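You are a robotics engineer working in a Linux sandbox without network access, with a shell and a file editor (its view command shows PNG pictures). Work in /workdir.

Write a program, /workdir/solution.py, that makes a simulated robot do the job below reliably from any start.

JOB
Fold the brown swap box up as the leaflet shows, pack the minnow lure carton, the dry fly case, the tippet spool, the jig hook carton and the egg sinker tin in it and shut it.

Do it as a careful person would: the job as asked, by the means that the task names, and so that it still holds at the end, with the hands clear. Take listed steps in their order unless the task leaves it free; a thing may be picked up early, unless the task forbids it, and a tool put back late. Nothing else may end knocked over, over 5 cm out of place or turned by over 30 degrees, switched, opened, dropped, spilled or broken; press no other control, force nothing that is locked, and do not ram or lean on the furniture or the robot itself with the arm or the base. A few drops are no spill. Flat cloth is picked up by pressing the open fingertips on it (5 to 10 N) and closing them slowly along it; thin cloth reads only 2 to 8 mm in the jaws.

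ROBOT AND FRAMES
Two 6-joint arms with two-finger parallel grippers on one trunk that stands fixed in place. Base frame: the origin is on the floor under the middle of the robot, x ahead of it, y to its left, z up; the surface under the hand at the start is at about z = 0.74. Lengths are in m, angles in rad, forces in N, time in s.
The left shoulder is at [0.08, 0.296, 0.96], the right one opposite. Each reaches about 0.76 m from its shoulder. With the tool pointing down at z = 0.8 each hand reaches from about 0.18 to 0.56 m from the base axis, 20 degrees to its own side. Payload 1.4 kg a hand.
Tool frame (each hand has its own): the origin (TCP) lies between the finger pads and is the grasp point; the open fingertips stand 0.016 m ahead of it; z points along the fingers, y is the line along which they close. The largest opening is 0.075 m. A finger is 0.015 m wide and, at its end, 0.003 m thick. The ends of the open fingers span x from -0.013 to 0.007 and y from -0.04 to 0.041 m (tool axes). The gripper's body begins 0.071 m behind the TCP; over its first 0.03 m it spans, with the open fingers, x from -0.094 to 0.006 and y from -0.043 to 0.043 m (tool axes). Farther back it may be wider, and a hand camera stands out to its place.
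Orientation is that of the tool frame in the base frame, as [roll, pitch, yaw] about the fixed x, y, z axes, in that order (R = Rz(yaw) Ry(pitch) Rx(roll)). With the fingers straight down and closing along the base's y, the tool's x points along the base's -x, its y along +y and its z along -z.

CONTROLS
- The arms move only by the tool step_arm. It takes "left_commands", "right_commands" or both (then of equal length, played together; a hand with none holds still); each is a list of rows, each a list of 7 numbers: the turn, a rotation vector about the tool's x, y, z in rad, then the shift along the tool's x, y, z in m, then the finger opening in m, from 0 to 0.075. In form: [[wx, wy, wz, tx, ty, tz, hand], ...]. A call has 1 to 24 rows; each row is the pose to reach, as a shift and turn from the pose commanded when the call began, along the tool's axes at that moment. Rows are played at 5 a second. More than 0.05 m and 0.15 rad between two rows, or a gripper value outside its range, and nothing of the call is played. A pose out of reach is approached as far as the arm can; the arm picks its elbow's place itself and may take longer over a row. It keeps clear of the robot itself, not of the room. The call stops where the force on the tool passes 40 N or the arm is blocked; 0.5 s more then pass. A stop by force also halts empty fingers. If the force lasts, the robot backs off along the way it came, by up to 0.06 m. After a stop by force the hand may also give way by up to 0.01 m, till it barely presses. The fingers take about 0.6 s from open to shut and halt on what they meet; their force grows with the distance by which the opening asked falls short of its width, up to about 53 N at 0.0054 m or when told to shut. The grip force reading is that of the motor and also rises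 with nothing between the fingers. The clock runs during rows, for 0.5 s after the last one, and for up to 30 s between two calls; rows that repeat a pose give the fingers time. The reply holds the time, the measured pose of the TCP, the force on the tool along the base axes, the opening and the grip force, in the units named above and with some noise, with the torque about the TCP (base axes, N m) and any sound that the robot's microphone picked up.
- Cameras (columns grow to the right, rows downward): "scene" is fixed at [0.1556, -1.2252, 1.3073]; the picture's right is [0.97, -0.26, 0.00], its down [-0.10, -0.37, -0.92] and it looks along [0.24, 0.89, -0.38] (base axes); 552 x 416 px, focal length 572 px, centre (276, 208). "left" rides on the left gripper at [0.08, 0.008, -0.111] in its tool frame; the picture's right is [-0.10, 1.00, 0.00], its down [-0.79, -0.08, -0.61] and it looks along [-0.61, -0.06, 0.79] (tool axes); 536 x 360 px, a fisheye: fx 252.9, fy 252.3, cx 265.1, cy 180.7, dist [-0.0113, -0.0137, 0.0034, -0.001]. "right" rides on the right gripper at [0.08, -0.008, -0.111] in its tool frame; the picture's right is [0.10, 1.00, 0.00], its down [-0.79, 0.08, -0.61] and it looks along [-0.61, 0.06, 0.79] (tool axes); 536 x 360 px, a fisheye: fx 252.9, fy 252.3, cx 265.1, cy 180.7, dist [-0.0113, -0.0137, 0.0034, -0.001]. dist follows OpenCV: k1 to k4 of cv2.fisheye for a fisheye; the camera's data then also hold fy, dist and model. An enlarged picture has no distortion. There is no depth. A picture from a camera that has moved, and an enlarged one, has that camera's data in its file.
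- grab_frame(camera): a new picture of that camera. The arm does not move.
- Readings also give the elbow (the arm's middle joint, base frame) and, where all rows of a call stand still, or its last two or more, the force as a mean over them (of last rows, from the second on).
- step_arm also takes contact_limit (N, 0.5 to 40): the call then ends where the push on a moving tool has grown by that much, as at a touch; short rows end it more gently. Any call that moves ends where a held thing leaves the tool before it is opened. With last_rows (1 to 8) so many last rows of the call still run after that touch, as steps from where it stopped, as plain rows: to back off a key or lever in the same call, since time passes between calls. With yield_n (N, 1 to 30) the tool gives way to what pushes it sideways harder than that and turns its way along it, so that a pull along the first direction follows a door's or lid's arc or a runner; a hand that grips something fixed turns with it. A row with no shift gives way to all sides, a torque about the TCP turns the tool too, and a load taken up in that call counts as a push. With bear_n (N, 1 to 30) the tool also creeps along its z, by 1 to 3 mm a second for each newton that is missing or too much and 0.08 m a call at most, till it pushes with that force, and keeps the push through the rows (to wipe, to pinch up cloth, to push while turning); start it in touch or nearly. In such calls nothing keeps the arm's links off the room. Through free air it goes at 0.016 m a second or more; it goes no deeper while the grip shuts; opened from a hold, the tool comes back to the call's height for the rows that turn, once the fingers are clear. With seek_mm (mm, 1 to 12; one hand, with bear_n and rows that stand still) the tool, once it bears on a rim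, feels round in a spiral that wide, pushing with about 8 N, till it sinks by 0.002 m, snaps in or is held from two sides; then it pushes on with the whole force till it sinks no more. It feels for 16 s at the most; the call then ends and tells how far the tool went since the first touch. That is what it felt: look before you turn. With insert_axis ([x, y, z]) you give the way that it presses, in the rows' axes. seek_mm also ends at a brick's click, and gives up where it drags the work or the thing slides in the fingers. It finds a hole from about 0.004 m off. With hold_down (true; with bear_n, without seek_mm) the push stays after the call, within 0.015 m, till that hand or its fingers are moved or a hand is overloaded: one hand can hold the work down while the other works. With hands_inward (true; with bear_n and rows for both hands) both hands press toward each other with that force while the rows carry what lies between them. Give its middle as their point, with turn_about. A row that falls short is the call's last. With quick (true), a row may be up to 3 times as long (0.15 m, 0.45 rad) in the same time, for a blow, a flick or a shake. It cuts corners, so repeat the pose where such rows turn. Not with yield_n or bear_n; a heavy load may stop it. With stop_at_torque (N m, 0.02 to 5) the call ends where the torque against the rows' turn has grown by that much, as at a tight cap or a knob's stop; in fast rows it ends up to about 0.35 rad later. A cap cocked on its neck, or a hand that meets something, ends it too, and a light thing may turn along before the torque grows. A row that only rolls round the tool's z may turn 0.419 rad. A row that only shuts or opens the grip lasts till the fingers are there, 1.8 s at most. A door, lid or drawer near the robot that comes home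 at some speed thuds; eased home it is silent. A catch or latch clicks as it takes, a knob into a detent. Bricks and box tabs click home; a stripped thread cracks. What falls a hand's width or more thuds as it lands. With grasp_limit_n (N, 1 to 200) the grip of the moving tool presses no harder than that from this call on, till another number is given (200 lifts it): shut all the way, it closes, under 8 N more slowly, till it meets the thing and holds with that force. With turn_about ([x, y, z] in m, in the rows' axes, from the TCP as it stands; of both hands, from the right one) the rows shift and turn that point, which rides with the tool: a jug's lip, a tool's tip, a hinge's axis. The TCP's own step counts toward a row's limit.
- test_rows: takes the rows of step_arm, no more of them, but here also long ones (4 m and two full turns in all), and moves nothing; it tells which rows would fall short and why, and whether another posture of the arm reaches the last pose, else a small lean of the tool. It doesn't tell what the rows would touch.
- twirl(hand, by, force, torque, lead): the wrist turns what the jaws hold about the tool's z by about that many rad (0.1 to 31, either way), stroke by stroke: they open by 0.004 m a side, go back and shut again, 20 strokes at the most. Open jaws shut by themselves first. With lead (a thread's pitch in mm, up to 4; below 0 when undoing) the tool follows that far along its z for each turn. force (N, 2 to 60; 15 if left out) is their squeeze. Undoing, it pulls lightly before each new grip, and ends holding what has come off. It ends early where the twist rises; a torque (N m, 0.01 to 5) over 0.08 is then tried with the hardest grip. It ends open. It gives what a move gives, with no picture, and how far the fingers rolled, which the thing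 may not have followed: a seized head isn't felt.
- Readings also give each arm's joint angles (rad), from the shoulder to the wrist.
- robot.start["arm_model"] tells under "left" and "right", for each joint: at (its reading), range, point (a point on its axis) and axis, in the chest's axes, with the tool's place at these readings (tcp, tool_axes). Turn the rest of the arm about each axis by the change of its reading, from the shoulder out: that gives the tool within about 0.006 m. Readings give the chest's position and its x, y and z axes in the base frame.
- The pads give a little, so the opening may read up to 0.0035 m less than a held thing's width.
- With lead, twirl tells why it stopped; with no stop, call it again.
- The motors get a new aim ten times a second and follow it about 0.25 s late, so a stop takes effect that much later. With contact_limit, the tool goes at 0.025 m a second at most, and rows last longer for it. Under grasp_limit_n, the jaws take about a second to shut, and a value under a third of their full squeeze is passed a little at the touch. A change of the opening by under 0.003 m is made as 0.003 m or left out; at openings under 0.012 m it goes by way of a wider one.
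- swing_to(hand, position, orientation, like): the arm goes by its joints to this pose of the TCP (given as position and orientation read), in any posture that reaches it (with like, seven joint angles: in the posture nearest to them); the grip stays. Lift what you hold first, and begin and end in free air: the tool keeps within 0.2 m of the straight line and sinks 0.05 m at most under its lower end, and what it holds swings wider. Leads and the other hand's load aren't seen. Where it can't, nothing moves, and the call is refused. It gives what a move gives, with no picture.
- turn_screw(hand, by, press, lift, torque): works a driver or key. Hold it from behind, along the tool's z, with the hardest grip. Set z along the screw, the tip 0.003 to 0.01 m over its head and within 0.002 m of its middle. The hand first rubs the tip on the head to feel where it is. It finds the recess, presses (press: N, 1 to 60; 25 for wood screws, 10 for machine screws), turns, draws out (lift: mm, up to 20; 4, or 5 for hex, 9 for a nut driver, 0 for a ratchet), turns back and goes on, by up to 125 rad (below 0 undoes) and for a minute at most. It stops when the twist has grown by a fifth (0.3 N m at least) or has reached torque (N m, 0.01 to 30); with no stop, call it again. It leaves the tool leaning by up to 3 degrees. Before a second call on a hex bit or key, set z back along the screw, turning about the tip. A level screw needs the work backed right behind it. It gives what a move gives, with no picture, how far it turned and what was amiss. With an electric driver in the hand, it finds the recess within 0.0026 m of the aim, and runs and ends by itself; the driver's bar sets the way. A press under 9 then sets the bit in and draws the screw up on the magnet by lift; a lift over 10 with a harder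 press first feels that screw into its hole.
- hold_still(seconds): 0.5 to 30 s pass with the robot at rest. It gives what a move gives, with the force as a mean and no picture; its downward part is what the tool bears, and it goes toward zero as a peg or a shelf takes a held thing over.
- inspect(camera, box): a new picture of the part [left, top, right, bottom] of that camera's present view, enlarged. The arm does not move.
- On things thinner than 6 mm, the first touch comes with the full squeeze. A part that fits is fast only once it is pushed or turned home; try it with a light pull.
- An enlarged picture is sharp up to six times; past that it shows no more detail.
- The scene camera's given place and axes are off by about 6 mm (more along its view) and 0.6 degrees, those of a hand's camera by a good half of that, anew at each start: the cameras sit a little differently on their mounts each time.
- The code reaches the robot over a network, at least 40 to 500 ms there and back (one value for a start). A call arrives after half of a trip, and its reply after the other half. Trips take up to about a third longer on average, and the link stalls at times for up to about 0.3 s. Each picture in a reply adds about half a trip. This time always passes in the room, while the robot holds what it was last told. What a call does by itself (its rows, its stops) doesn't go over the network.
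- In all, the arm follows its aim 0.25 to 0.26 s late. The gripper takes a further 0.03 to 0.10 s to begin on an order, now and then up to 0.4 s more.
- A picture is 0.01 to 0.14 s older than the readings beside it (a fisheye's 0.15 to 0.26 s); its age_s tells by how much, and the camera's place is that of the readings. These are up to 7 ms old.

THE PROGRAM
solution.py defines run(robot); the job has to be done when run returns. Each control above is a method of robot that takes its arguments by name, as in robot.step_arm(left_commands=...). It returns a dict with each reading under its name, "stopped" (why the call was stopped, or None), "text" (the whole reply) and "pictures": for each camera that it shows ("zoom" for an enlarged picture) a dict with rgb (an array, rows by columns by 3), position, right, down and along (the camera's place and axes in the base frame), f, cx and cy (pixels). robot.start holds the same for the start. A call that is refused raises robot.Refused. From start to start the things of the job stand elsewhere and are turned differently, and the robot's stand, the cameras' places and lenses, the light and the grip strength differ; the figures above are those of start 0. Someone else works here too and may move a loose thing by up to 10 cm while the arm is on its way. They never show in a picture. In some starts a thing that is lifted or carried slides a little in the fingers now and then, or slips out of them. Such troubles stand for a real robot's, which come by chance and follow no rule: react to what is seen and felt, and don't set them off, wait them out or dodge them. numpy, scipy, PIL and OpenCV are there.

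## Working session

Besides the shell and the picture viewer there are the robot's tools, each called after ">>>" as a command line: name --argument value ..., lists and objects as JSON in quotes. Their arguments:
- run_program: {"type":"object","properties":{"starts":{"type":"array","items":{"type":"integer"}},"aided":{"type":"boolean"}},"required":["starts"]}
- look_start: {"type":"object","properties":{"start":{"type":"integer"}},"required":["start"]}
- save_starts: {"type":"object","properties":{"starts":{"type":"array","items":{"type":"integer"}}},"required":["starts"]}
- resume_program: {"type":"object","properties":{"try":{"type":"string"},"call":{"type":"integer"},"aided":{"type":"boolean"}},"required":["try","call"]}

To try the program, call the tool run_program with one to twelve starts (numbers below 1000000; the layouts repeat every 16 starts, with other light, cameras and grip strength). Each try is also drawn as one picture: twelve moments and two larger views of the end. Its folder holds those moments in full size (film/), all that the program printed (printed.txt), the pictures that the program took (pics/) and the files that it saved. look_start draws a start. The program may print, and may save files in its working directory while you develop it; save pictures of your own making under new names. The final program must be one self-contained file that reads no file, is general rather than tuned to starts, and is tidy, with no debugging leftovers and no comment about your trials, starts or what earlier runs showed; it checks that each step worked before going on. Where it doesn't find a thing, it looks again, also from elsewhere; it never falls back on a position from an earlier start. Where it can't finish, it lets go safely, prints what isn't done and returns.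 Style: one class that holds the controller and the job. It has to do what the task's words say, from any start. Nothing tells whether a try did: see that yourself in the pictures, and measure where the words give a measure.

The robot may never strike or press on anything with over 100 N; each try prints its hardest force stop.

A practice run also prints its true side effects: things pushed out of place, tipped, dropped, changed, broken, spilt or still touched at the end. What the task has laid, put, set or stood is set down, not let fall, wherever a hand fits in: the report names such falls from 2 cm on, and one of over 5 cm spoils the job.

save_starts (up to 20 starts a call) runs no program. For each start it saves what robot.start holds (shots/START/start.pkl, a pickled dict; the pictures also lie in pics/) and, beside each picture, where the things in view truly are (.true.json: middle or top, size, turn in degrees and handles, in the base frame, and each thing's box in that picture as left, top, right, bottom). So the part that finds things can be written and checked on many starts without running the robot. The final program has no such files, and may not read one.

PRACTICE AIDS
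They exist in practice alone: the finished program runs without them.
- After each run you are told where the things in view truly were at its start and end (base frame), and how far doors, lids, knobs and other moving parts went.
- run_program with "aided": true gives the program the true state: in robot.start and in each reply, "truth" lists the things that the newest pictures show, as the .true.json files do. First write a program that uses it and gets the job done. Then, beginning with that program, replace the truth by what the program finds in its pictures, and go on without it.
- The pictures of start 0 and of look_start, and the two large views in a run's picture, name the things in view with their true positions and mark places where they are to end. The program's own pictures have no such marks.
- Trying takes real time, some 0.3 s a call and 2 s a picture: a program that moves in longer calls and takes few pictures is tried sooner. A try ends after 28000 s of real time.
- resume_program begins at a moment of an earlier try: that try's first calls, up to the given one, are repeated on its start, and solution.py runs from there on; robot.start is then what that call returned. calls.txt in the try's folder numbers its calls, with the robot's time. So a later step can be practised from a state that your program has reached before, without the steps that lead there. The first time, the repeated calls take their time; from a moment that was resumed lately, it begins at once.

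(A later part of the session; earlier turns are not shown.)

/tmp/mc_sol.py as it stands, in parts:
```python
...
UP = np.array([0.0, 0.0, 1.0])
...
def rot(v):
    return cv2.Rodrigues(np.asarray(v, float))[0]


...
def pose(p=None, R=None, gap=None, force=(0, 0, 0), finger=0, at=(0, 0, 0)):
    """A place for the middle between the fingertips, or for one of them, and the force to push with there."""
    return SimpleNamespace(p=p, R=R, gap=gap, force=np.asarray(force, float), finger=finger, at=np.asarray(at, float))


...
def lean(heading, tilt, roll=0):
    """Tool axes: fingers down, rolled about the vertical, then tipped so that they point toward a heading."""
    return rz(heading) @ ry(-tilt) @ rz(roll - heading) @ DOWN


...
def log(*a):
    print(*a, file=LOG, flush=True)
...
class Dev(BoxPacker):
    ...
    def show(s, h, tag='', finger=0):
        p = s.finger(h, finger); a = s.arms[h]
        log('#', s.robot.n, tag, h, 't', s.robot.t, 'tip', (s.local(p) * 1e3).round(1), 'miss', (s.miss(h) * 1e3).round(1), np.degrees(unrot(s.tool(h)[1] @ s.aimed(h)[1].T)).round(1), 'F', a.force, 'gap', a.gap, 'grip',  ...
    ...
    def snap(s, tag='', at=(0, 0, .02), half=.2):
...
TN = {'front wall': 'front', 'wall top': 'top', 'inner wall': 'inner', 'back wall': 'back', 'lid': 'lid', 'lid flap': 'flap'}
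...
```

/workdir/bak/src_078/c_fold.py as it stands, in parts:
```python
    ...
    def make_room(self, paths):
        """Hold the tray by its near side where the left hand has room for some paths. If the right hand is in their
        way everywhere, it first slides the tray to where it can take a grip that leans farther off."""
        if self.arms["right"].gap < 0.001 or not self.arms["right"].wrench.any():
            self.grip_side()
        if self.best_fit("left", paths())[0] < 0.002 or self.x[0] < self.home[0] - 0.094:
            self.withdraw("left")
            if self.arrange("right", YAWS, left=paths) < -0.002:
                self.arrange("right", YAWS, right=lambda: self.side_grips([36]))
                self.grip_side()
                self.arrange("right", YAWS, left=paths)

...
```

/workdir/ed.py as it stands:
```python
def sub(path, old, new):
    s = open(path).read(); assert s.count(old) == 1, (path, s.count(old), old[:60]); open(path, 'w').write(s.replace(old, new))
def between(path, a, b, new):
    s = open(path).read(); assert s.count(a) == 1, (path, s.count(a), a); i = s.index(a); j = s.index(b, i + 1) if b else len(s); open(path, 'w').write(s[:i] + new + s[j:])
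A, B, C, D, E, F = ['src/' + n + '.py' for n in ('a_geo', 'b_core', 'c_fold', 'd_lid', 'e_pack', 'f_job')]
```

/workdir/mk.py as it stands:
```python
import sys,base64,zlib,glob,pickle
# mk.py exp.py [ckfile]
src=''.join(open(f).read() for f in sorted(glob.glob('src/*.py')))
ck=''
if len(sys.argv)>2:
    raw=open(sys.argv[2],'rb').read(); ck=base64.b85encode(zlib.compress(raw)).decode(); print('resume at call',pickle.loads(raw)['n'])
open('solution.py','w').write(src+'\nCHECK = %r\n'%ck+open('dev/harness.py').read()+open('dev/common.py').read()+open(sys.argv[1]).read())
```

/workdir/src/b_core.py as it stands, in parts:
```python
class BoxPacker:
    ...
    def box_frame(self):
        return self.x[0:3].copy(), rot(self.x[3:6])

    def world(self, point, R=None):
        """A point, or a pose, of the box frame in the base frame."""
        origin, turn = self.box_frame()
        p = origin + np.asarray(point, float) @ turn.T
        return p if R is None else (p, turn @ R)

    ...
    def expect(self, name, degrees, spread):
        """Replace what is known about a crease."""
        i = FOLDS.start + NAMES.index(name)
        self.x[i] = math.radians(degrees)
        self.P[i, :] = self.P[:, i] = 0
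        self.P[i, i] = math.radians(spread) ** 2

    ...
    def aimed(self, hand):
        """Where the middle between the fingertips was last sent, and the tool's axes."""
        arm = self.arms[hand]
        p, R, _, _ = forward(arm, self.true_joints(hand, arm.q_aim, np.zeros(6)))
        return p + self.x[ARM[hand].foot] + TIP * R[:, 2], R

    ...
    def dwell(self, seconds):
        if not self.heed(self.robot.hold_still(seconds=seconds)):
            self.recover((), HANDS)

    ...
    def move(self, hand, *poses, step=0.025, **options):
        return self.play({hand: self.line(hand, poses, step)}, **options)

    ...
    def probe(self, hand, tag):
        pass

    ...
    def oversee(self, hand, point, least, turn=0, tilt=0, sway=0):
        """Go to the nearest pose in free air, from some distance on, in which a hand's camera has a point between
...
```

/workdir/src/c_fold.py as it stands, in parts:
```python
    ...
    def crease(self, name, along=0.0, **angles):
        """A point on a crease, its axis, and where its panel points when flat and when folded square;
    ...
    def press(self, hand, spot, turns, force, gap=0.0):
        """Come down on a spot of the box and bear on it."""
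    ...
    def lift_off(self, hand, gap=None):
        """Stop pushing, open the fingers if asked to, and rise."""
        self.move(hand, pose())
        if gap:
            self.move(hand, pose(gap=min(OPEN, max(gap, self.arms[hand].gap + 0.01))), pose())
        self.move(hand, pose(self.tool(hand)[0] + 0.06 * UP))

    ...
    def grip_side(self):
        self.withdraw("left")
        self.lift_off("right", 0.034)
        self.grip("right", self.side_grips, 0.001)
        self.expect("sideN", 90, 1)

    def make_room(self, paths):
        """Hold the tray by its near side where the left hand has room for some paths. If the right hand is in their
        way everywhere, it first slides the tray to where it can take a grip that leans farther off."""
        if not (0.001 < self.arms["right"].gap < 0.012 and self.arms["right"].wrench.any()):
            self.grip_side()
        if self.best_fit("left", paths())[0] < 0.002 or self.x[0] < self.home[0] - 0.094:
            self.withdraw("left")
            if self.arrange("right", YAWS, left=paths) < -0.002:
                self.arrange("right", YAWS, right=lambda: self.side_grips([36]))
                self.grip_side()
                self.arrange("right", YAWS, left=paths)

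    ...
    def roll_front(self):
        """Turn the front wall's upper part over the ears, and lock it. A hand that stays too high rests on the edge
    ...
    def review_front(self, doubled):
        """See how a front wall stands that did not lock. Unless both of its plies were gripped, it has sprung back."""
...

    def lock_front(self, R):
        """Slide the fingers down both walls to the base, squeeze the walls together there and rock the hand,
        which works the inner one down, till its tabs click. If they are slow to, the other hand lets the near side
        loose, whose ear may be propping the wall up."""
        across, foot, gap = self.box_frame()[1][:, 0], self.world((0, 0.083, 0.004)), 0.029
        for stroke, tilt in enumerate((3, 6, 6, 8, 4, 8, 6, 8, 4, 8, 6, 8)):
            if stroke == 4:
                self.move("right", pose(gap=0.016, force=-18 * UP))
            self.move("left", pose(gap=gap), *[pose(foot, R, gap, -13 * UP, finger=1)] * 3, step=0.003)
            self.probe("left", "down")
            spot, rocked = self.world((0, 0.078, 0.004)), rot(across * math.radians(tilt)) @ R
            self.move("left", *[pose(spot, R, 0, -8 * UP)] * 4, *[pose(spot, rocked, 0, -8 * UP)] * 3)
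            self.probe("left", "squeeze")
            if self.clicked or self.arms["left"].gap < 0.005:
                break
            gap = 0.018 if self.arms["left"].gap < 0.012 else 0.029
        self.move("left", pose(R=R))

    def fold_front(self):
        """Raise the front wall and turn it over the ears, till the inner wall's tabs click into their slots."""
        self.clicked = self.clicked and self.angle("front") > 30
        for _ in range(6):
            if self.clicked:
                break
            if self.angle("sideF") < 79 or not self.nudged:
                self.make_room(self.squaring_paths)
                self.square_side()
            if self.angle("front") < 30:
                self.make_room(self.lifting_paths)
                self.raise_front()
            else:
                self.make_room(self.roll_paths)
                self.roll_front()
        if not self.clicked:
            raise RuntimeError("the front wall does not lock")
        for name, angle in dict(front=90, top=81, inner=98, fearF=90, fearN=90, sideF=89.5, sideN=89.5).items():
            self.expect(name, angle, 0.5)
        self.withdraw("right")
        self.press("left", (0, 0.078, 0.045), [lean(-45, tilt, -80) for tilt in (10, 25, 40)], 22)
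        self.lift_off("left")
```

```bash
cd /workdir; d=$(ls -td runs/* | head -1); echo $d; grep -v '^  >' $d/log.txt | cut -c1-200
```

```text
runs/080_start500014
    begin front 90 inner 105 fearF 90 bearN 87 fearN 90 wingN 1 sideN 88 top 74 ([0.388, -0.208, 0.742], 177.0, 0)
  look 0529 0.88 271/316 292/322  d -0 -0 0 at 397 -209 -3 top 52/74 inner 122/105
# 546 down left t 993.1 tip [-8.5 76.1  2.6] miss [-8.1  7.9 -1.4] [ 1.1  2.3 -0.3] F [-3.7  6.9 14.5] gap 0.0297 grip 0.0
# 547 squeeze left t 995.3 tip [-7.5 75.7  4.2] miss [-7.6 -2.   0.2] [-0.7  1.9 -0.3] F [-3.1  6.4 10. ] gap 0.0087 grip 55.0
    squeeze front 91 inner 105 fearF 90 sideF 88 bearN 87 fearN 90 sideN 88 top 75 ([0.388, -0.211, 0.741], 176.0, 0)
# 549 down left t 997.7 tip [-7.5 79.1  3. ] miss [-7.2  5.4 -1.1] [ 0.9  2.  -0.3] F [-1.5  2.6 12.8] gap 0.0185 grip 0.2
# 550 squeeze left t 1000.1 tip [-6.4 75.1  3.9] miss [-6.6 -2.6 -0.1] [-2.   2.8  0.8] F [-5.4 11.6  9.4] gap 0.0092 grip 55.3
    squeeze front 91 inner 104 fearF 90 sideF 88 bearN 87 fearN 90 sideN 88 top 76 ([0.388, -0.211, 0.741], 176.0, 0)
# 552 down left t 1002.3 tip [-7.4 79.2  3.8] miss [-7.1  5.5 -0.2] [ 1.   1.5 -0.7] F [-0.8  0.3 12.9] gap 0.0182 grip 0.0
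# 553 squeeze left t 1004.7 tip [-6.4 74.1  4.2] miss [-6.5 -3.6  0.2] [-1.9  2.3  0.6] F [-4.8 11.9  9.4] gap 0.0092 grip 54.5
    squeeze front 91 inner 104 fearF 90 sideF 88 bearN 87 fearN 90 sideN 88 top 76 ([0.389, -0.212, 0.741], 176.0, 0)
# 555 down left t 1007.0 tip [-7.  79.   3.3] miss [-6.7  5.3 -0.7] [ 0.8  1.3 -0.3] F [ 2.3 -3.6 12.6] gap 0.0182 grip 0.1
# 556 squeeze left t 1009.4 tip [-4.6 74.1  5.3] miss [-2.2 -7.6  5.9] [-2.9  1.9  0.5] F [1.1 1.9 9.8] gap 0.0104 grip 55.3
    squeeze front 91 inner 104 fearF 90 sideF 88 bearN 87 fearN 90 sideN 88 top 76 ([0.39, -0.213, 0.742], 176.0, 0)
# 559 down left t 1013.1 tip [-6.3 74.2  3.6] miss [-6.3  0.5 -0.4] [ 0.2  1.3 -0.7] F [ 1.4 -3.7 12.3] gap 0.0174 grip 0.1
# 560 squeeze left t 1015.2 tip [-5.5 71.1  4.2] miss [-5.8 -6.6  0.2] [-2.   1.5  0. ] F [-4.3  9.2 10. ] gap 0.0087 grip 55.1
    squeeze front 91 inner 104 fearF 90 sideF 88 bearN 87 fearN 90 sideN 88 top 76 ([0.39, -0.215, 0.741], 177.0, 0)
# 562 down left t 1017.5 tip [-6.7 74.7  3.2] miss [-6.6  1.  -0.8] [-0.1  1.6  0.2] F [ 1.9 -4.6 12.4] gap 0.0185 grip 0.1
# 563 squeeze left t 1019.9 tip [-4.4 71.2  4.4] miss [ -2.1 -10.5   5. ] [-4.1  2.1  1.1] F [-2.9  7.2  9.3] gap 0.0095 grip 54.7
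    squeeze front 91 inner 104 fearF 90 sideF 89 bearN 87 fearN 90 sideN 88 top 77 ([0.391, -0.216, 0.742], 176.0, 0)
# 565 down left t 1022.4 tip [-3.5 72.3  2.8] miss [-3.5 -1.6 -1.2] [-0.8  1.1 -0.2] F [ 0.3 -2.1 13.6] gap 0.0185 grip 0.0
# 566 squeeze left t 1024.7 tip [-3.5 71.   4.3] miss [-3.8 -6.8  0.3] [-2.7  1.6  0.8] F [-3.6  8.  10.1] gap 0.009 grip 54.9
    squeeze front 91 inner 102 fearF 90 sideF 89 bearN 87 fearN 90 sideN 89 top 78 ([0.392, -0.215, 0.741], 177.0, 0)
# 568 down left t 1027.0 tip [-3.6 75.5  3.8] miss [-3.5  1.6 -0.2] [ 0.3  0.7 -0.2] F [ 2.8 -4.6 10.9] gap 0.0188 grip 0.0
# 569 squeeze left t 1029.4 tip [-1.7 70.6  6. ] miss [  0.6 -11.3   6.5] [-3.9  1.1  1. ] F [-2.4  6.6  9.8] gap 0.0095 grip 55.2
    squeeze front 91 inner 101 fearF 90 sideF 89 bearN 87 fearN 90 sideN 89 top 79 ([0.393, -0.216, 0.742], 176.0, 0)
# 571 STOP stopped in row 4 (right hand): the force on the tool passed its limit at 40 N (the reading
  remark sync left True
  remark sync right True
# 574 down left t 1033.9 tip [ 1.4 67.5  9.9] miss [-0.  -0.1 -0. ] [-0.  -0.   0.1] F [ 0.1 -0.6 -0.4] gap 0.0185 grip 0.1
# 575 squeeze left t 1036.1 tip [ 0.2 70.8  8.2] miss [-0.1 -7.2  4.2] [-1.7 -0.1 -0.6] F [-2.9  7.   8.1] gap 0.0087 grip 48.1
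    squeeze front 91 inner 103 fearF 90 sideF 89 bearN 87 fearN 90 sideN 89 top 78 ([0.393, -0.216, 0.741], 176.0, 0)
# 577 down left t 1038.5 tip [-1.8 74.3  3.4] miss [-1.8  0.4 -0.6] [-0.4  0.5  0. ] F [ 0.4 -1.6 12.4] gap 0.0182 grip 0.0
# 578 squeeze left t 1040.9 tip [-0.1 69.9  5.7] miss [  2.1 -12.    6.3] [-4.1  1.3  1. ] F [ 2.5 -0.5 10.4] gap 0.0095 grip 55.2
    squeeze front 91 inner 103 fearF 90 sideF 89 bearN 87 fearN 90 sideN 89 top 78 ([0.394, -0.217, 0.742], 176.0, 0)
# 580 down left t 1043.3 tip [-2.8 72.8  3.4] miss [-2.8 -1.1 -0.6] [-0.2  0.8 -0.2] F [ 2.5 -3.8 11.4] gap 0.0182 grip 0.1
# 581 squeeze left t 1045.7 tip [-1.6 70.2  4.5] miss [-1.9 -7.7  0.5] [-2.8  1.5  0.7] F [-2.7  7.8  9.2] gap 0.009 grip 55.1
    squeeze front 91 inner 103 fearF 90 sideF 89 bearN 87 fearN 90 sideN 89 top 78 ([0.394, -0.216, 0.741], 176.0, 0)
# 583 down left t 1048.0 tip [-2.1 75.1  3.6] miss [-2.   1.2 -0.4] [-0.   0.6 -0.5] F [ 0.4 -1.3 11.3] gap 0.0179 grip 0.1
# 584 squeeze left t 1050.3 tip [-0.2 70.6  5.5] miss [  2.1 -11.3   6.1] [-4.   1.   0.9] F [-1.5  5.7  8.9] gap 0.0095 grip 55.0
    squeeze front 91 inner 102 fearF 90 sideF 89 bearN 87 fearN 90 sideN 89 top 79 ([0.394, -0.216, 0.742], 176.0, 0)
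  look 0593 0.90 lead 5  d 6 -8 -1 at 403 -217 -3 front 89/90 top 52/75 inner 121/104
    end front 90 inner 104 fearF 90 bearN 87 fearN 90 wingN 1 sideN 88 top 75 ([0.394, -0.216, 0.741], 177.0, 0)
clicked False
```

```bash
cd /workdir && cat > exp/f5.py <<'E'
SNAPS = ('squeeze',)
def main(b):
    b.snap('begin')
    for name, angle in dict(front=90, top=76, inner=103).items():
        b.expect(name, angle, 0.5)
    for y, f in ((0.078, 22), (0.075, 22), (0.072, 26)):
        b.press("left", (0, y, 0.045), [lean(-45, tilt, -80) for tilt in (10, 25, 40)], f)
        b.show('left', 'pressed')
        b.snap('pressed', (0, .07, .04), .12)
        b.lift_off("left")
        if b.clicked: break
    b.snap('end')
    log('clicked', b.clicked)
E
python3 mk.py exp/f5.py v/ck523.pkl
```

```text
resume at call 523
```

>>> resume_program --try "079_start500014" --call 523 --aided true

```text
start 500014: the program ran to its end; ended at 1003 s after 33 calls; force stops 0; side effects: swap box right side is still touched; picture: runs/081_start500014/film.png
truly, at the start (base frame, m): brown swap box middle [0.45, -0.29, 0.741], turned -180.0 degrees; minnow lure carton middle [0.566, 0.007, 0.76], turned -100.0 degrees; brown swap box inside top [0.45, -0.292, 0.743], turned -180.0 degrees; dry fly case middle [0.488, 0.06, 0.757], turned -100.0 degrees; tippet spool middle [0.401, -0.023, 0.757], turned 109.0 degrees; jig hook carton middle [0.473, -0.031, 0.757], turned -100.0 degrees; egg sinker tin middle [0.313, 0.052, 0.755], turned 3.0 degrees; brown swap box right front ear middle [0.327, -0.185, 0.741], turned to -0.0 degrees (shut 90.0, open 0.0); brown swap box right side middle [0.327, -0.29, 0.741], turned to 0.0 degrees (shut 90.0, open 0.0);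 brown swap box front wall middle [0.45, -0.187, 0.741], turned to -0.0 degrees (shut 90.0, open 0.0); brown swap box wall top middle [0.45, -0.162, 0.741], turned to -0.0 degrees (shut 90.0, open 0.0); brown swap box inner wall middle [0.45, -0.138, 0.741], turned to 0.0 degrees (shut 90.0, open 0.0); swap goods board middle [0.462, 0.024, 0.744], turned -100.0 degrees; brown swap box right back ear middle [0.327, -0.393, 0.741], turned to 0.0 degrees (shut 90.0, open 0.0); brown swap box back wall middle [0.45, -0.394, 0.741], turned to -0.0 degrees (shut 90.0, open 0.0); brown swap box left front ear middle [0.573, -0.185, 0.741], turned to -0.0 degrees (shut 90.0, open 0.0)
truly, at the end (base frame, m): brown swap box middle [0.388, -0.209, 0.742], turned 177.0 degrees; minnow lure carton middle [0.566, 0.007, 0.76], turned -100.0 degrees; brown swap box inside top [0.388, -0.21, 0.743], turned 177.0 degrees; dry fly case middle [0.488, 0.06, 0.757], turned -100.0 degrees; tippet spool middle [0.401, -0.023, 0.757], turned 109.0 degrees; jig hook carton middle [0.473, -0.031, 0.757], turned -100.0 degrees; brown swap box right side middle [0.286, -0.203, 0.763], turned to 88.2 degrees (shut 90.0, open 0.0); brown swap box right back ear middle [0.306, -0.284, 0.764], turned to 87.1 degrees (shut 90.0, open 0.0); brown swap box wall top middle [0.391, -0.13, 0.786], turned to 76.3 degrees (shut 90.0, open 0.0); brown swap box inner wall middle [0.391, -0.134, 0.766], turned to 102.4 degrees (shut 90.0, open 0.0); brown swap box front wall middle [0.392, -0.127, 0.764], turned to 89.5 degrees (shut 90.0, open 0.0); brown swap box back wall middle [0.383, -0.312, 0.742], turned to 0.0 degrees (shut 90.0, open 0.0); brown swap box left front ear middle [0.466, -0.134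, 0.765], turned to 89.5 degrees (shut 90.0, open 0.0); brown swap box left side middle [0.49, -0.214, 0.764], turned to 88.4 degrees (shut 90.0, open 0.0); brown swap box right lid wing middle [0.264, -0.407, 0.742], turned to 0.8 degrees (shut 90.0, open 0.0); brown swap box left back ear middle [0.461, -0.291, 0.764], turned to 88.0 degrees (shut 90.0, open 0.0)
truly, parts that move: brown swap box right front ear turns from 90 (shut) to 0 (open) degrees: -0 at the start, -0 to 89.9 on the way, 89.9 at the end; brown swap box right side turns from 90 (shut) to 0 (open) degrees: 0 at the start, 0 to 88.2 on the way, 88.2 at the end; brown swap box front wall turns from 90 (shut) to 0 (open) degrees: -0 at the start, -0 to 89.6 on the way, 89.5 at the end; brown swap box wall top turns from 90 (shut) to 0 (open) degrees: -0 at the start, -0 to 76.3 on the way, 76.3 at the end; brown swap box inner wall turns from 90 (shut) to 0 (open) degrees: 0 at the start, 0 to 105.1 on the way, 102.4 at the end; brown swap box right back ear turns from 90 (shut) to 0 (open) degrees: 0 at the start, 0 to 87.1 on the way, 87.1 at the end; brown swap box back wall turns from 90 (shut) to 0 (open) degrees: -0 at the start, -0 to -0 on the way, 0 at the end; brown swap box left front ear turns from 90 (shut) to 0 (open) degrees: -0 at the start, -0 to 89.6 on the way, 89.5 at the end
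```

```bash
cd /workdir; d=$(ls -td runs/* | head -1); echo $d; grep -v '^  >' $d/log.txt | cut -c1-200; ls $d
```

```text
runs/081_start500014
    begin front 90 inner 105 fearF 90 bearN 87 fearN 90 wingN 1 sideN 88 top 74 ([0.388, -0.208, 0.742], 177.0, 0)
  look 0529 0.83 291/353 294/349  d -0 -0 -0 at 397 -209 -3 
# 532 pressed left t 980.2 tip [-8.  84.7 39.6] miss [-7.7  7.  -5.4] [ 1.7  1.2 -0.7] F [-1.5 -1.6 23.9] gap 0.0 grip 39.0
    pressed front 90 inner 105 fearF 90 sideF 88 bearN 87 wingN 1 sideN 88 top 74 ([0.388, -0.208, 0.741], 177.0, 0)
  look 0539 0.85 309/353 291/352  d 0 0 0 at 397 -209 -3 
# 542 pressed left t 990.2 tip [-7.6 81.4 41.1] miss [-7.3  6.7 -3.9] [ 1.6  1.1 -0.3] F [ 0.8 -2.6 25.7] gap 0.0 grip 39.5
    pressed front 90 inner 104 fearF 90 sideF 88 bearN 87 wingN 1 sideN 88 top 74 ([0.388, -0.208, 0.741], 177.0, 0)
  look 0549 0.87 313/353 304/356  d 1 -1 -0 at 397 -209 -3 
# 552 pressed left t 1000.1 tip [-9.5 79.5 36.5] miss [-9.2  7.9 -8.5] [ 2.2  1.4 -0.7] F [ 2.6 -2.7 26.3] gap 0.0 grip 38.6
    pressed front 90 inner 103 fearF 90 sideF 88 bearN 87 wingN 1 sideN 88 top 76 ([0.388, -0.209, 0.741], 177.0, 0)
    end front 90 inner 102 bearF 88 fearF 90 sideF 88 bearN 87 wingN 1 sideN 88 top 76 ([0.388, -0.209, 0.742], 177.0, 0)
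clicked False
calls.txt
film
film.png
log.txt
m_0529_16.pkl
m_0539_16.pkl
m_0549_16.pkl
o_0529_left.jpg
o_0529_scene.jpg
o_0539_left.jpg
o_0539_scene.jpg
o_0549_left.jpg
o_0549_scene.jpg
pics
printed.txt
recs.pkl
s_0525_begin.jpg
s_0533_pressed.jpg
s_0543_pressed.jpg
s_0553_pressed.jpg
s_0556_end.jpg
solution.py
```

```bash
cd /workdir && cat > exp/f5.py <<'E'
SNAPS = ('squeeze', 'gripped')
def _lock_front(self, R):
    across, foot, gap = self.box_frame()[1][:, 0], self.world((0, 0.083, 0.004)), 0.029
    for stroke, (back, tilt) in enumerate(((0, 3), (-5, 6), (-8, 6), (-8, 6), (0, 6), (0, 6), (-8, 6), (-8, 6), (-8, 6), (-8, 6))):
        if stroke == 4:
            log('tilt side')
            self.move("right", pose(R=rot(self.crease("sideN").axis * 0.07) @ self.aimed("right")[1], force=-18 * UP))
        if stroke == 8:
            log('open')
            self.move("right", pose(gap=0.016, force=-18 * UP))
        R0 = rot(across * math.radians(back)) @ R
        self.move("left", pose(gap=gap), *[pose(foot, R0, gap, -13 * UP, finger=1)] * 3, step=0.003)
        self.probe("left", "down")
        spot, rocked = self.world((0, 0.078, 0.004)), rot(across * math.radians(tilt)) @ R
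        self.move("left", *[pose(spot, R0, 0, -8 * UP)] * 4)
        self.probe("left", "gripped")
        self.move("left", *[pose(spot, rocked, 0, -8 * UP)] * 3)
        self.probe("left", "squeeze")
        if self.clicked or self.arms["left"].gap < 0.005:
            break
        gap = 0.018 if self.arms["left"].gap < 0.012 else 0.029
    self.move("left", pose(R=R))
Dev.lock_front = _lock_front
Dev.review_front = lambda *a: None
def _angles(s, tag=''):
    T = s.robot.truth
    log('    ', tag, ' '.join('%s %.1f' % (TN[k], T[k]['now']) for k in ('front wall', 'wall top', 'inner wall', 'right side', 'left side') if k in T and T[k]['n'] == s.robot.n))
Dev.angles = _angles
def main(b):
    b.roll_front()
    b.snap('end')
    log('clicked', b.clicked)
E
python3 mk.py exp/f5.py v/ck523.pkl
```

```text
resume at call 523
```

>>> resume_program --try "079_start500014" --call 523 --aided true

```text
start 500014: the program ran to its end; ended at 1036 s after 62 calls; force stops 0; side effects: swap box right side is still touched; picture: runs/082_start500014/film.png
truly, at the start (base frame, m): brown swap box middle [0.45, -0.29, 0.741], turned -180.0 degrees; minnow lure carton middle [0.566, 0.007, 0.76], turned -100.0 degrees; brown swap box inside top [0.45, -0.292, 0.743], turned -180.0 degrees; dry fly case middle [0.488, 0.06, 0.757], turned -100.0 degrees; tippet spool middle [0.401, -0.023, 0.757], turned 109.0 degrees; jig hook carton middle [0.473, -0.031, 0.757], turned -100.0 degrees; egg sinker tin middle [0.313, 0.052, 0.755], turned 3.0 degrees; brown swap box right front ear middle [0.327, -0.185, 0.741], turned to -0.0 degrees (shut 90.0, open 0.0); brown swap box right side middle [0.327, -0.29, 0.741], turned to 0.0 degrees (shut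 90.0, open 0.0); brown swap box front wall middle [0.45, -0.187, 0.741], turned to -0.0 degrees (shut 90.0, open 0.0); brown swap box wall top middle [0.45, -0.162, 0.741], turned to -0.0 degrees (shut 90.0, open 0.0); brown swap box inner wall middle [0.45, -0.138, 0.741], turned to 0.0 degrees (shut 90.0, open 0.0); swap goods board middle [0.462, 0.024, 0.744], turned -100.0 degrees; brown swap box right back ear middle [0.327, -0.393, 0.741], turned to 0.0 degrees (shut 90.0, open 0.0); brown swap box back wall middle [0.45, -0.394, 0.741], turned to -0.0 degrees (shut 90.0, open 0.0); brown swap box left front ear middle [0.573, -0.185, 0.741], turned to -0.0 degrees (shut 90.0, open 0.0)
truly, at the end (base frame, m): brown swap box middle [0.391, -0.208, 0.741], turned 178.0 degrees; minnow lure carton middle [0.566, 0.007, 0.76], turned -100.0 degrees; brown swap box inside top [0.391, -0.209, 0.743], turned 178.0 degrees; dry fly case middle [0.488, 0.06, 0.757], turned -100.0 degrees; tippet spool middle [0.401, -0.023, 0.757], turned 109.0 degrees; jig hook carton middle [0.473, -0.031, 0.757], turned -100.0 degrees; egg sinker tin middle [0.313, 0.052, 0.755], turned 3.0 degrees; brown swap box wall top middle [0.394, -0.129, 0.785], turned to 79.2 degrees (shut 90.0, open 0.0); brown swap box right side middle [0.29, -0.204, 0.763], turned to 90.9 degrees (shut 90.0, open 0.0); brown swap box right back ear middle [0.311, -0.284, 0.762], turned to 87.1 degrees (shut 90.0, open 0.0); brown swap box inner wall middle [0.394, -0.133, 0.765], turned to 99.7 degrees (shut 90.0, open 0.0); brown swap box front wall middle [0.395, -0.126, 0.763], turned to 89.4 degrees (shut 90.0, open 0.0); brown swap box right front ear middle [0.32, -0.126, 0.763], turned to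 89.6 degrees (shut 90.0, open 0.0); brown swap box left front ear middle [0.469, -0.132, 0.764], turned to 89.5 degrees (shut 90.0, open 0.0); brown swap box back wall middle [0.387, -0.311, 0.742], turned to 0.0 degrees (shut 90.0, open 0.0); brown swap box left side middle [0.493, -0.212, 0.763], turned to 88.6 degrees (shut 90.0, open 0.0)
truly, parts that move: brown swap box right front ear turns from 90 (shut) to 0 (open) degrees: -0 at the start, -0 to 90.7 on the way, 89.6 at the end; brown swap box right side turns from 90 (shut) to 0 (open) degrees: 0 at the start, 0 to 91.3 on the way, 90.9 at the end; brown swap box front wall turns from 90 (shut) to 0 (open) degrees: -0 at the start, -0 to 90.7 on the way, 89.4 at the end; brown swap box wall top turns from 90 (shut) to 0 (open) degrees: -0 at the start, -0 to 80.2 on the way, 79.2 at the end; brown swap box inner wall turns from 90 (shut) to 0 (open) degrees: 0 at the start, 0 to 106.2 on the way, 99.7 at the end; brown swap box right back ear turns from 90 (shut) to 0 (open) degrees: 0 at the start, 0 to 87.1 on the way, 87.1 at the end; brown swap box back wall turns from 90 (shut) to 0 (open) degrees: -0 at the start, -0.1 to -0 on the way, 0 at the end; brown swap box left front ear turns from 90 (shut) to 0 (open) degrees: -0 at the start, -0 to 90.7 on the way, 89.5 at the end
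```

```bash
cd /workdir; d=$(ls -td runs/* | head -1); echo $d; grep -v '^  >' $d/log.txt | cut -c1-200
```

```text
runs/082_start500014
  look 0527 0.89 278/315 294/325  d 0 -1 -0 at 398 -209 -3 top 52/74 inner 122/105
# 544 down left t 992.9 tip [-8.2 74.8  3.7] miss [-7.9  6.7 -0.3] [ 0.9  2.2 -0.2] F [-1.8  5.  14.5] gap 0.0297 grip 0.1
# 545 gripped left t 994.5 tip [-6.5 75.6  5.2] miss [-6.6 -2.1  1.2] [-0.3  1.5 -0.9] F [ 3.5 -5.8  8.2] gap 0.0084 grip 54.9
     gripped front 89.8 top 74.2 inner 106.2 sideN 88.2 sideF 88.4
# 548 squeeze left t 995.9 tip [-7.  75.3  5. ] miss [-7.1 -2.3  1. ] [-0.7  1.9 -0.5] F [-1.2  3.5  9.2] gap 0.0087 grip 55.3
     squeeze front 90.6 top 75.3 inner 105.0 sideN 88.3 sideF 88.5
# 550 down left t 998.1 tip [-7.2 77.8  2.6] miss [-7.   4.1 -2.2] [ 0.4  1.2 -0.1] F [ 2.7 -2.3 11.9] gap 0.0188 grip 0.0
# 551 gripped left t 999.7 tip [-6.5 75.3  4.4] miss [-6.6 -2.4  0.4] [ 0.1  0.9 -1.9] F [ 3.9 -5.9  9.9] gap 0.0104 grip 54.8
     gripped front 89.5 top 75.3 inner 104.3 sideN 88.1 sideF 88.4
# 553 squeeze left t 1001.4 tip [-6.1 75.2  4.3] miss [-6.2 -2.5  0.3] [-2.6  3.2  1.3] F [2.1 2.4 9.6] gap 0.0101 grip 55.3
     squeeze front 90.7 top 75.1 inner 104.2 sideN 88.2 sideF 88.4
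# 555 down left t 1004.3 tip [-6.  77.4  2.5] miss [-5.9  3.5 -2.8] [ 1.2  0.7 -1.1] F [ 1.5 -4.6 11.4] gap 0.0182 grip 1.1
# 556 gripped left t 1005.8 tip [-5.7 77.2  4.5] miss [-5.7 -0.6  0.6] [ 0.8  0.3 -1.3] F [ 3.7 -7.8  9.5] gap 0.0118 grip 54.9
     gripped front 89.4 top 75.7 inner 103.1 sideN 88.1 sideF 88.4
# 558 squeeze left t 1007.5 tip [-5.4 76.2  3.9] miss [-5.5 -1.6 -0.1] [-2.4  2.9  1.7] F [-2.7  9.5  8.4] gap 0.0101 grip 55.3
     squeeze front 90.7 top 76.5 inner 102.9 sideN 88.2 sideF 88.5
# 560 down left t 1010.4 tip [-5.  78.7  2.8] miss [-4.7  4.8 -2.4] [ 1.1  0.6 -0.9] F [ 2.9 -4.  11.7] gap 0.0185 grip 1.8
# 561 gripped left t 1011.9 tip [-4.6 77.4  4.5] miss [-4.6 -0.4  0.6] [ 1.   0.1 -1.5] F [  4.6 -10.1   8.3] gap 0.0118 grip 54.3
     gripped front 89.3 top 76.7 inner 102.1 sideN 88.1 sideF 88.4
# 563 squeeze left t 1013.6 tip [-2.9 76.8  4.6] miss [-3.  -1.1  0.6] [-2.3  2.9  1.5] F [-3.6 11.3  8.9] gap 0.0101 grip 54.8
     squeeze front 90.7 top 76.8 inner 102.6 sideN 88.2 sideF 88.5
tilt side
# 566 down left t 1016.7 tip [-4.2 79.3  3.4] miss [-3.9  5.5 -0.6] [0.9 1.1 0.1] F [ 1.4 -1.4 14.2] gap 0.0179 grip 0.1
# 567 gripped left t 1018.2 tip [-2.6 77.8  4.2] miss [-2.6 -0.1  0.2] [-0.3  0.8 -0.1] F [ 4.3 -5.4  7.9] gap 0.0087 grip 55.7
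     gripped front 89.6 top 77.7 inner 102.8 sideN 91.1 sideF 88.6
# 569 squeeze left t 1019.7 tip [-2.6 76.8  4.3] miss [-2.6 -1.1  0.2] [-1.8  1.8  1.3] F [-2.2  7.5  9. ] gap 0.0095 grip 54.6
     squeeze front 90.6 top 78.6 inner 101.9 sideN 91.1 sideF 88.6
# 571 down left t 1022.0 tip [-4.3 79.1  3.2] miss [-4.1  5.3 -0.8] [ 0.8  1.1 -0.1] F [ 2.5 -3.6 13.9] gap 0.0182 grip 0.1
# 572 gripped left t 1023.5 tip [-2.5 77.2  4.4] miss [-2.6 -0.7  0.4] [-0.6  0.7 -0.1] F [ 0.9 -2.5  8.5] gap 0.0087 grip 54.9
     gripped front 89.6 top 78.8 inner 101.7 sideN 91.2 sideF 88.6
# 574 squeeze left t 1025.0 tip [-2.6 76.8  4.2] miss [-2.7 -1.1  0.2] [-2.   1.8  1.3] F [-0.6  6.9 10.4] gap 0.0092 grip 54.7
     squeeze front 90.6 top 79.1 inner 101.4 sideN 91.2 sideF 88.7
# 576 down left t 1027.9 tip [-4.2 78.6  2.1] miss [-4.   4.7 -3.1] [ 1.   0.3 -1.1] F [ 1.9 -4.5 12.4] gap 0.0185 grip 2.0
# 577 gripped left t 1029.4 tip [-4.1 77.3  3.4] miss [-4.1 -0.5 -0.6] [ 0.5  0.1 -1.3] F [  4.5 -11.2   8.6] gap 0.012 grip 52.4
     gripped front 89.3 top 79.4 inner 99.5 sideN 91.2 sideF 88.5
# 579 TEXT ['heard: click, click']
# 579 squeeze left t 1031.1 tip [-2.7 78.2  4.2] miss [-2.7  0.4  0.2] [-2.1  2.7  2.1] F [-2.5 10.1  9.3] gap 0.0104 grip 41.7
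     squeeze front 90.7 top 80.2 inner 99.4 sideN 91.0 sideF 88.6
     end front 89.4 top 79.2 inner 99.7 sideN 90.9 sideF 88.6
clicked True
```

```bash
cd /workdir && cat > /tmp/e.py <<'E'
from ed import *
between(C, '    def lock_front(self, R):', '    def fold_front(self):', '''    def lock_front(self, R):
        """Slide the fingers down both walls to the base, squeeze the walls together there and rock the hand,
        which works the inner one down, till its tabs click. If they are slow to, rock from farther back, and lean the
        near side in, whose ear may be propping the wall up."""
        across, foot, gap = self.box_frame()[1][:, 0], self.world((0, 0.083, 0.004)), 0.029
        spot = self.world((0, 0.078, 0.004))
        for stroke, tilts in enumerate([(0, 3), (0, 6), (0, 6), (0, 8)] + [(-8, 6), (-8, 6), (0, 6)] * 3):
            if stroke == 4:
                leaning = rot(0.06 * self.crease("sideN").axis) @ self.aimed("right")[1]
                self.move("right", pose(R=leaning, force=-18 * UP))
            back, rocked = (rot(across * math.radians(tilt)) @ R for tilt in tilts)
            self.move("left", pose(gap=gap), *[pose(foot, back, gap, -13 * UP, finger=1)] * 3, step=0.003)
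            self.probe("left", "down")
            self.move("left", *[pose(spot, back, 0, -8 * UP)] * 4, *[pose(spot, rocked, 0, -8 * UP)] * 3)
            self.probe("left", "squeeze")
            if self.clicked or self.arms["left"].gap < 0.005:
                break
            gap = 0.018 if self.arms["left"].gap < 0.012 else 0.029
        self.move("left", pose(R=R))

''')
sub(C, '''        if not (0.001 < self.arms["right"].gap < 0.012 and self.arms["right"].wrench.any()):
            self.grip_side()''', '''        if self.arms["right"].gap < 0.001 or not self.arms["right"].wrench.any():
            self.grip_side()''')
E
PYTHONPATH=. python3 /tmp/e.py; sed -n '/def roll_front/,/def fold_front/p' src/c_fold.py | tail -32; cat > exp/f5.py <<'E'
SNAPS = ('squeeze',)
def _angles(s, tag=''):
    T = s.robot.truth
    log('    ', tag, ' '.join('%s %.1f' % (TN[k], T[k]['now']) for k in ('front wall', 'wall top', 'inner wall', 'right side', 'left side') if k in T and T[k]['n'] == s.robot.n))
Dev.angles = _angles
def main(b):
    R = b.aimed("right")[1]
    b.oversee("left", b.crease("front").point, 0.12)
    for a in (0.08, 0.14, 0.2):
        b.move("right", pose(R=rot(-a * b.crease("sideN").axis) @ R, force=-18 * UP))
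        b.dwell(4)
        b.snap('pop')
        if b.robot.truth['front wall']['now'] < 80: break
    b.move("right", pose(R=R, force=-18 * UP))
    b.review_front(True)
    b.fold_front()
    b.snap('end')
    log('clicked', b.clicked)
E
python3 mk.py exp/f5.py v/ck523.pkl
```

```text
    def review_front(self, doubled):
        """See how a front wall stands that did not lock. Unless both of its plies were gripped, it has sprung back."""
        self.relax(5, "sideF")
        self.oversee("left", self.crease("front").point, 0.12)
        if doubled:
            self.expect("top", 52, 1)
            self.look("left", front=(10, 55, 92), inner=(20, 65, 130))
        else:
            self.look("left", front=(10, 46, 60), top=(0, 10, 56), inner=(0, 3, 70))

    def lock_front(self, R):
        """Slide the fingers down both walls to the base, squeeze the walls together there and rock the hand,
        which works the inner one down, till its tabs click. If they are slow to, rock from farther back, and lean the
        near side in, whose ear may be propping the wall up."""
        across, foot, gap = self.box_frame()[1][:, 0], self.world((0, 0.083, 0.004)), 0.029
        spot = self.world((0, 0.078, 0.004))
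        for stroke, tilts in enumerate([(0, 3), (0, 6), (0, 6), (0, 8)] + [(-8, 6), (-8, 6), (0, 6)] * 3):
            if stroke == 4:
                leaning = rot(0.06 * self.crease("sideN").axis) @ self.aimed("right")[1]
                self.move("right", pose(R=leaning, force=-18 * UP))
            back, rocked = (rot(across * math.radians(tilt)) @ R for tilt in tilts)
            self.move("left", pose(gap=gap), *[pose(foot, back, gap, -13 * UP, finger=1)] * 3, step=0.003)
            self.probe("left", "down")
            self.move("left", *[pose(spot, back, 0, -8 * UP)] * 4, *[pose(spot, rocked, 0, -8 * UP)] * 3)
            self.probe("left", "squeeze")
            if self.clicked or self.arms["left"].gap < 0.005:
                break
            gap = 0.018 if self.arms["left"].gap < 0.012 else 0.029
        self.move("left", pose(R=R))

    def fold_front(self):
resume at call 523
```

>>> resume_program --try "079_start500014" --call 523 --aided true

```text
start 500014: the program ran to its end; ended at 1075 s after 70 calls; force stops 0; side effects: none; picture: runs/083_start500014/film.png
truly, at the start (base frame, m): brown swap box middle [0.45, -0.29, 0.741], turned -180.0 degrees; minnow lure carton middle [0.566, 0.007, 0.76], turned -100.0 degrees; brown swap box inside top [0.45, -0.292, 0.743], turned -180.0 degrees; dry fly case middle [0.488, 0.06, 0.757], turned -100.0 degrees; tippet spool middle [0.401, -0.023, 0.757], turned 109.0 degrees; jig hook carton middle [0.473, -0.031, 0.757], turned -100.0 degrees; egg sinker tin middle [0.313, 0.052, 0.755], turned 3.0 degrees; brown swap box right front ear middle [0.327, -0.185, 0.741], turned to -0.0 degrees (shut 90.0, open 0.0); brown swap box right side middle [0.327, -0.29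, 0.741], turned to 0.0 degrees (shut 90.0, open 0.0); brown swap box front wall middle [0.45, -0.187, 0.741], turned to -0.0 degrees (shut 90.0, open 0.0); brown swap box wall top middle [0.45, -0.162, 0.741], turned to -0.0 degrees (shut 90.0, open 0.0); brown swap box inner wall middle [0.45, -0.138, 0.741], turned to 0.0 degrees (shut 90.0, open 0.0); swap goods board middle [0.462, 0.024, 0.744], turned -100.0 degrees; brown swap box right back ear middle [0.327, -0.393, 0.741], turned to 0.0 degrees (shut 90.0, open 0.0); brown swap box back wall middle [0.45, -0.394, 0.741], turned to -0.0 degrees (shut 90.0, open 0.0); brown swap box left front ear middle [0.573, -0.185, 0.741], turned to -0.0 degrees (shut 90.0, open 0.0)
truly, at the end (base frame, m): brown swap box middle [0.391, -0.209, 0.742], turned 177.0 degrees; minnow lure carton middle [0.566, 0.007, 0.76], turned -100.0 degrees; brown swap box inside top [0.391, -0.211, 0.743], turned 177.0 degrees; dry fly case middle [0.488, 0.06, 0.757], turned -100.0 degrees; tippet spool middle [0.401, -0.023, 0.757], turned 109.0 degrees; jig hook carton middle [0.473, -0.031, 0.757], turned -100.0 degrees; egg sinker tin middle [0.313, 0.052, 0.755], turned 3.0 degrees; brown swap box wall top middle [0.394, -0.131, 0.785], turned to 79.4 degrees (shut 90.0, open 0.0); brown swap box inner wall middle [0.394, -0.135, 0.765], turned to 99.5 degrees (shut 90.0, open 0.0); brown swap box front wall middle [0.394, -0.128, 0.763], turned to 89.4 degrees (shut 90.0, open 0.0); brown swap box right front ear middle [0.32, -0.127, 0.763], turned to 89.6 degrees (shut 90.0, open 0.0); brown swap box left front ear middle [0.469, -0.134, 0.764], turned to 89.5 degrees (shut 90.0, open 0.0); brown swap box right side middle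 [0.29, -0.205, 0.763], turned to 90.5 degrees (shut 90.0, open 0.0); brown swap box left side middle [0.493, -0.214, 0.763], turned to 88.6 degrees (shut 90.0, open 0.0); brown swap box right back ear middle [0.31, -0.285, 0.763], turned to 87.1 degrees (shut 90.0, open 0.0); swap goods board middle [0.462, 0.024, 0.744], turned -100.0 degrees
truly, parts that move: brown swap box right front ear turns from 90 (shut) to 0 (open) degrees: -0 at the start, -0 to 90.6 on the way, 89.6 at the end; brown swap box right side turns from 90 (shut) to 0 (open) degrees: 0 at the start, 0 to 90.5 on the way, 90.5 at the end; brown swap box front wall turns from 90 (shut) to 0 (open) degrees: -0 at the start, -0 to 90.7 on the way, 89.4 at the end; brown swap box wall top turns from 90 (shut) to 0 (open) degrees: -0 at the start, -0 to 80.3 on the way, 79.4 at the end; brown swap box inner wall turns from 90 (shut) to 0 (open) degrees: 0 at the start, 0 to 105.1 on the way, 99.5 at the end; brown swap box right back ear turns from 90 (shut) to 0 (open) degrees: 0 at the start, 0 to 87.1 on the way, 87.1 at the end; brown swap box back wall turns from 90 (shut) to 0 (open) degrees: -0 at the start, -0 to 3.1 on the way, 0 at the end; brown swap box left front ear turns from 90 (shut) to 0 (open) degrees: -0 at the start, -0 to 90.6 on the way, 89.5 at the end
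```

```bash
cd /workdir; d=$(ls -td runs/* | head -1); echo $d; cat $d/log.txt | cut -c1-200
```

```text
runs/083_start500014
     pop front 89.6 top 73.6 inner 105.1 sideN 88.1
     pop front 89.6 top 73.6 inner 105.1 sideN 88.1
     pop front 89.6 top 73.6 inner 105.1 sideN 88.1
  look 0539 0.93 lead 30  d -1 -1 -0 at 397 -209 -3 front 90/90 top 52/74 inner 120/105
  look 0543 0.92 263/293 305/324  d 0 1 -0 at 397 -208 -3 top 52/74 inner 120/105
  > 545 [-16.  48.  17.] miss [-15.   2. -18.] ff [-0.2 -4.  -6.5] gap 0.0389 0.0
  > 546 [-13.  51.  17.] miss [-13.   4. -18.] ff [ 0.1 -2.7 -3.8] gap 0.0389 0.3
  > 547 [-13.  48.  18.] miss [-13.   2. -16.] ff [ 0.3 -1.6 -1.2] gap 0.0389 0.0
  > 548 [-9. 47. 21.] miss [ -9.   0. -14.] ff [ 0.4 -0.3  1.3] gap 0.0389 0.3
  > 549 [-3. 47. 28.] miss [-3.  0. -7.] ff [0.3 1.  3.7] gap 0.0389 0.4
  > 550 [-2. 47. 30.] miss [-2.  0. -5.] ff [0.1 1.7 5.1] gap 0.0389 0.4
  > 551 [-0. 47. 33.] miss [-0. -0. -2.] ff [-0.1  2.2  6. ] gap 0.0389 0.2
  > 552 [-15.  47.  17.] miss [-14.   1. -17.] ff [-0.2 -4.  -6.5] gap 0.0389 0.1
  > 553 [-13.  47.  18.] miss [-13.   0. -17.] ff [ 0.4 -4.  -4.9] gap 0.0389 0.6
  > 554 [-15.  47.  17.] miss [-14.   1. -17.] ff [-0.2 -4.  -6.5] gap 0.0389 0.0
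  > 555 [-13.  47.  18.] miss [-13.   0. -17.] ff [ 0.3 -4.  -4.9] gap 0.0389 0.4
  > 556 [-14.  47.  17.] miss [-14.   0. -17.] ff [-0.2 -4.  -6.5] gap 0.0389 0.1
  > 557 [-14.  48.  16.] miss [-14.  -0. -14.] ff [ 0.3 -4.  -5.4] gap 0.0361 0.3
  > 558 [-11.  50.  15.] miss [-10.  -1. -11.] ff [ 1.1 -3.1 -2.9] gap 0.033 0.1
  > 559 [ 1. 53. 22.] miss [ 1. -2. -1.] ff [ 1.6 -2.1 -0.6] gap 0.03 0.0
# 560 down left t 1026.8 tip [-8.9 76.5  3.6] miss [-8.4  8.4 -0.4] [ 1.3  2.3 -0. ] F [ 0.7 -0.9 15.2] gap 0.0297 grip 0.1
# 561 squeeze left t 1028.9 tip [-8.8 75.8  3.8] miss [-8.9 -1.7 -0.2] [-1.1  2.  -0.4] F [-2.9  5.9  9.8] gap 0.0084 grip 55.3
     squeeze front 90.5 top 75.8 inner 104.6 sideN 88.4 sideF 88.5
# 563 down left t 1031.2 tip [-6.9 77.6  2.9] miss [-6.7  3.9 -1.1] [ 0.4  1.6 -0.1] F [-1.2  1.8 13.2] gap 0.0185 grip 0.0
# 564 squeeze left t 1033.8 tip [-5.9 75.5  4.5] miss [-6.  -2.2  0.4] [-1.8  2.2  1.1] F [-1.5  3.6  8.1] gap 0.0092 grip 54.5
     squeeze front 90.6 top 78.0 inner 102.6 sideN 88.5 sideF 88.6
# 566 down left t 1036.0 tip [-6.4 79.8  4. ] miss [-6.1  6.1  0. ] [ 1.2  1.5 -0.3] F [ 1.9 -4.6 13.4] gap 0.0182 grip 0.1
# 567 squeeze left t 1038.4 tip [-5.  75.3  5. ] miss [-5.1 -2.5  0.9] [-1.8  2.4  1.1] F [-4.6 10.7 10.4] gap 0.0092 grip 55.5
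     squeeze front 90.6 top 78.3 inner 102.2 sideN 88.5 sideF 88.6
# 569 down left t 1040.7 tip [-7.  79.3  3.6] miss [-6.7  5.6 -0.4] [ 0.8  1.5 -0.2] F [ 1.1 -3.3 12.9] gap 0.0182 grip 0.1
# 570 squeeze left t 1043.0 tip [-5.  75.   4.4] miss [-4.5 -3.7  1.5] [-2.4  2.4  1. ] F [1.7 2.9 8.8] gap 0.0101 grip 54.6
     squeeze front 90.7 top 78.8 inner 101.8 sideN 88.5 sideF 88.7
# 573 down left t 1046.9 tip [-5.9 75.8  2.1] miss [-5.8  1.9 -3.2] [ 0.7  0.6 -1. ] F [ 2.5 -4.6 11.5] gap 0.0179 grip 1.0
# 574 TEXT ['heard: click, click']
# 574 squeeze left t 1049.5 tip [-6.  75.8  3.5] miss [-6.1 -1.9 -0.5] [-2.5  2.7  2.1] F [-2.3 10.5  9.4] gap 0.0101 grip 55.0
     squeeze front 90.7 top 80.3 inner 99.4 sideN 90.4 sideF 88.6
  look 0587 0.92 385/443 416/432  d 4 -1 0 at 401 -209 -3 
     end front 89.4 top 79.4 inner 99.5 sideN 90.5 sideF 88.6
clicked True
```

```bash
cd /workdir && python3 - <<'E'
s=open('exp/f5.py').read()
s=s[:s.index('def main')]+'''def _unlock(self, R):
    del Dev.lock_front
    across, foot, gap = self.box_frame()[1][:, 0], self.world((0, 0.083, 0.02)), 0.029
    spot = self.world((0, 0.078, 0.02))
    for stroke, tilts in enumerate([(6, -8)] * 6):
        back, rocked = (rot(across * math.radians(tilt)) @ R for tilt in tilts)
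        self.move("left", pose(gap=gap), *[pose(spot, back, gap)] * 3, step=0.003)
        self.move("left", *[pose(spot, back, 0)] * 4, *[pose(spot, rocked, 0)] * 3)
        self.probe("left", "squeeze")
        if self.robot.truth['wall top']['now'] < 66: break
def main(b):
    Dev.lock_front = _unlock
    b.fold_front()
    b.snap('end')
    log('clicked', b.clicked)
'''
open('exp/f5.py','w').write(s)
E
python3 mk.py exp/f5.py v/ck523.pkl
```

```text
resume at call 523
```

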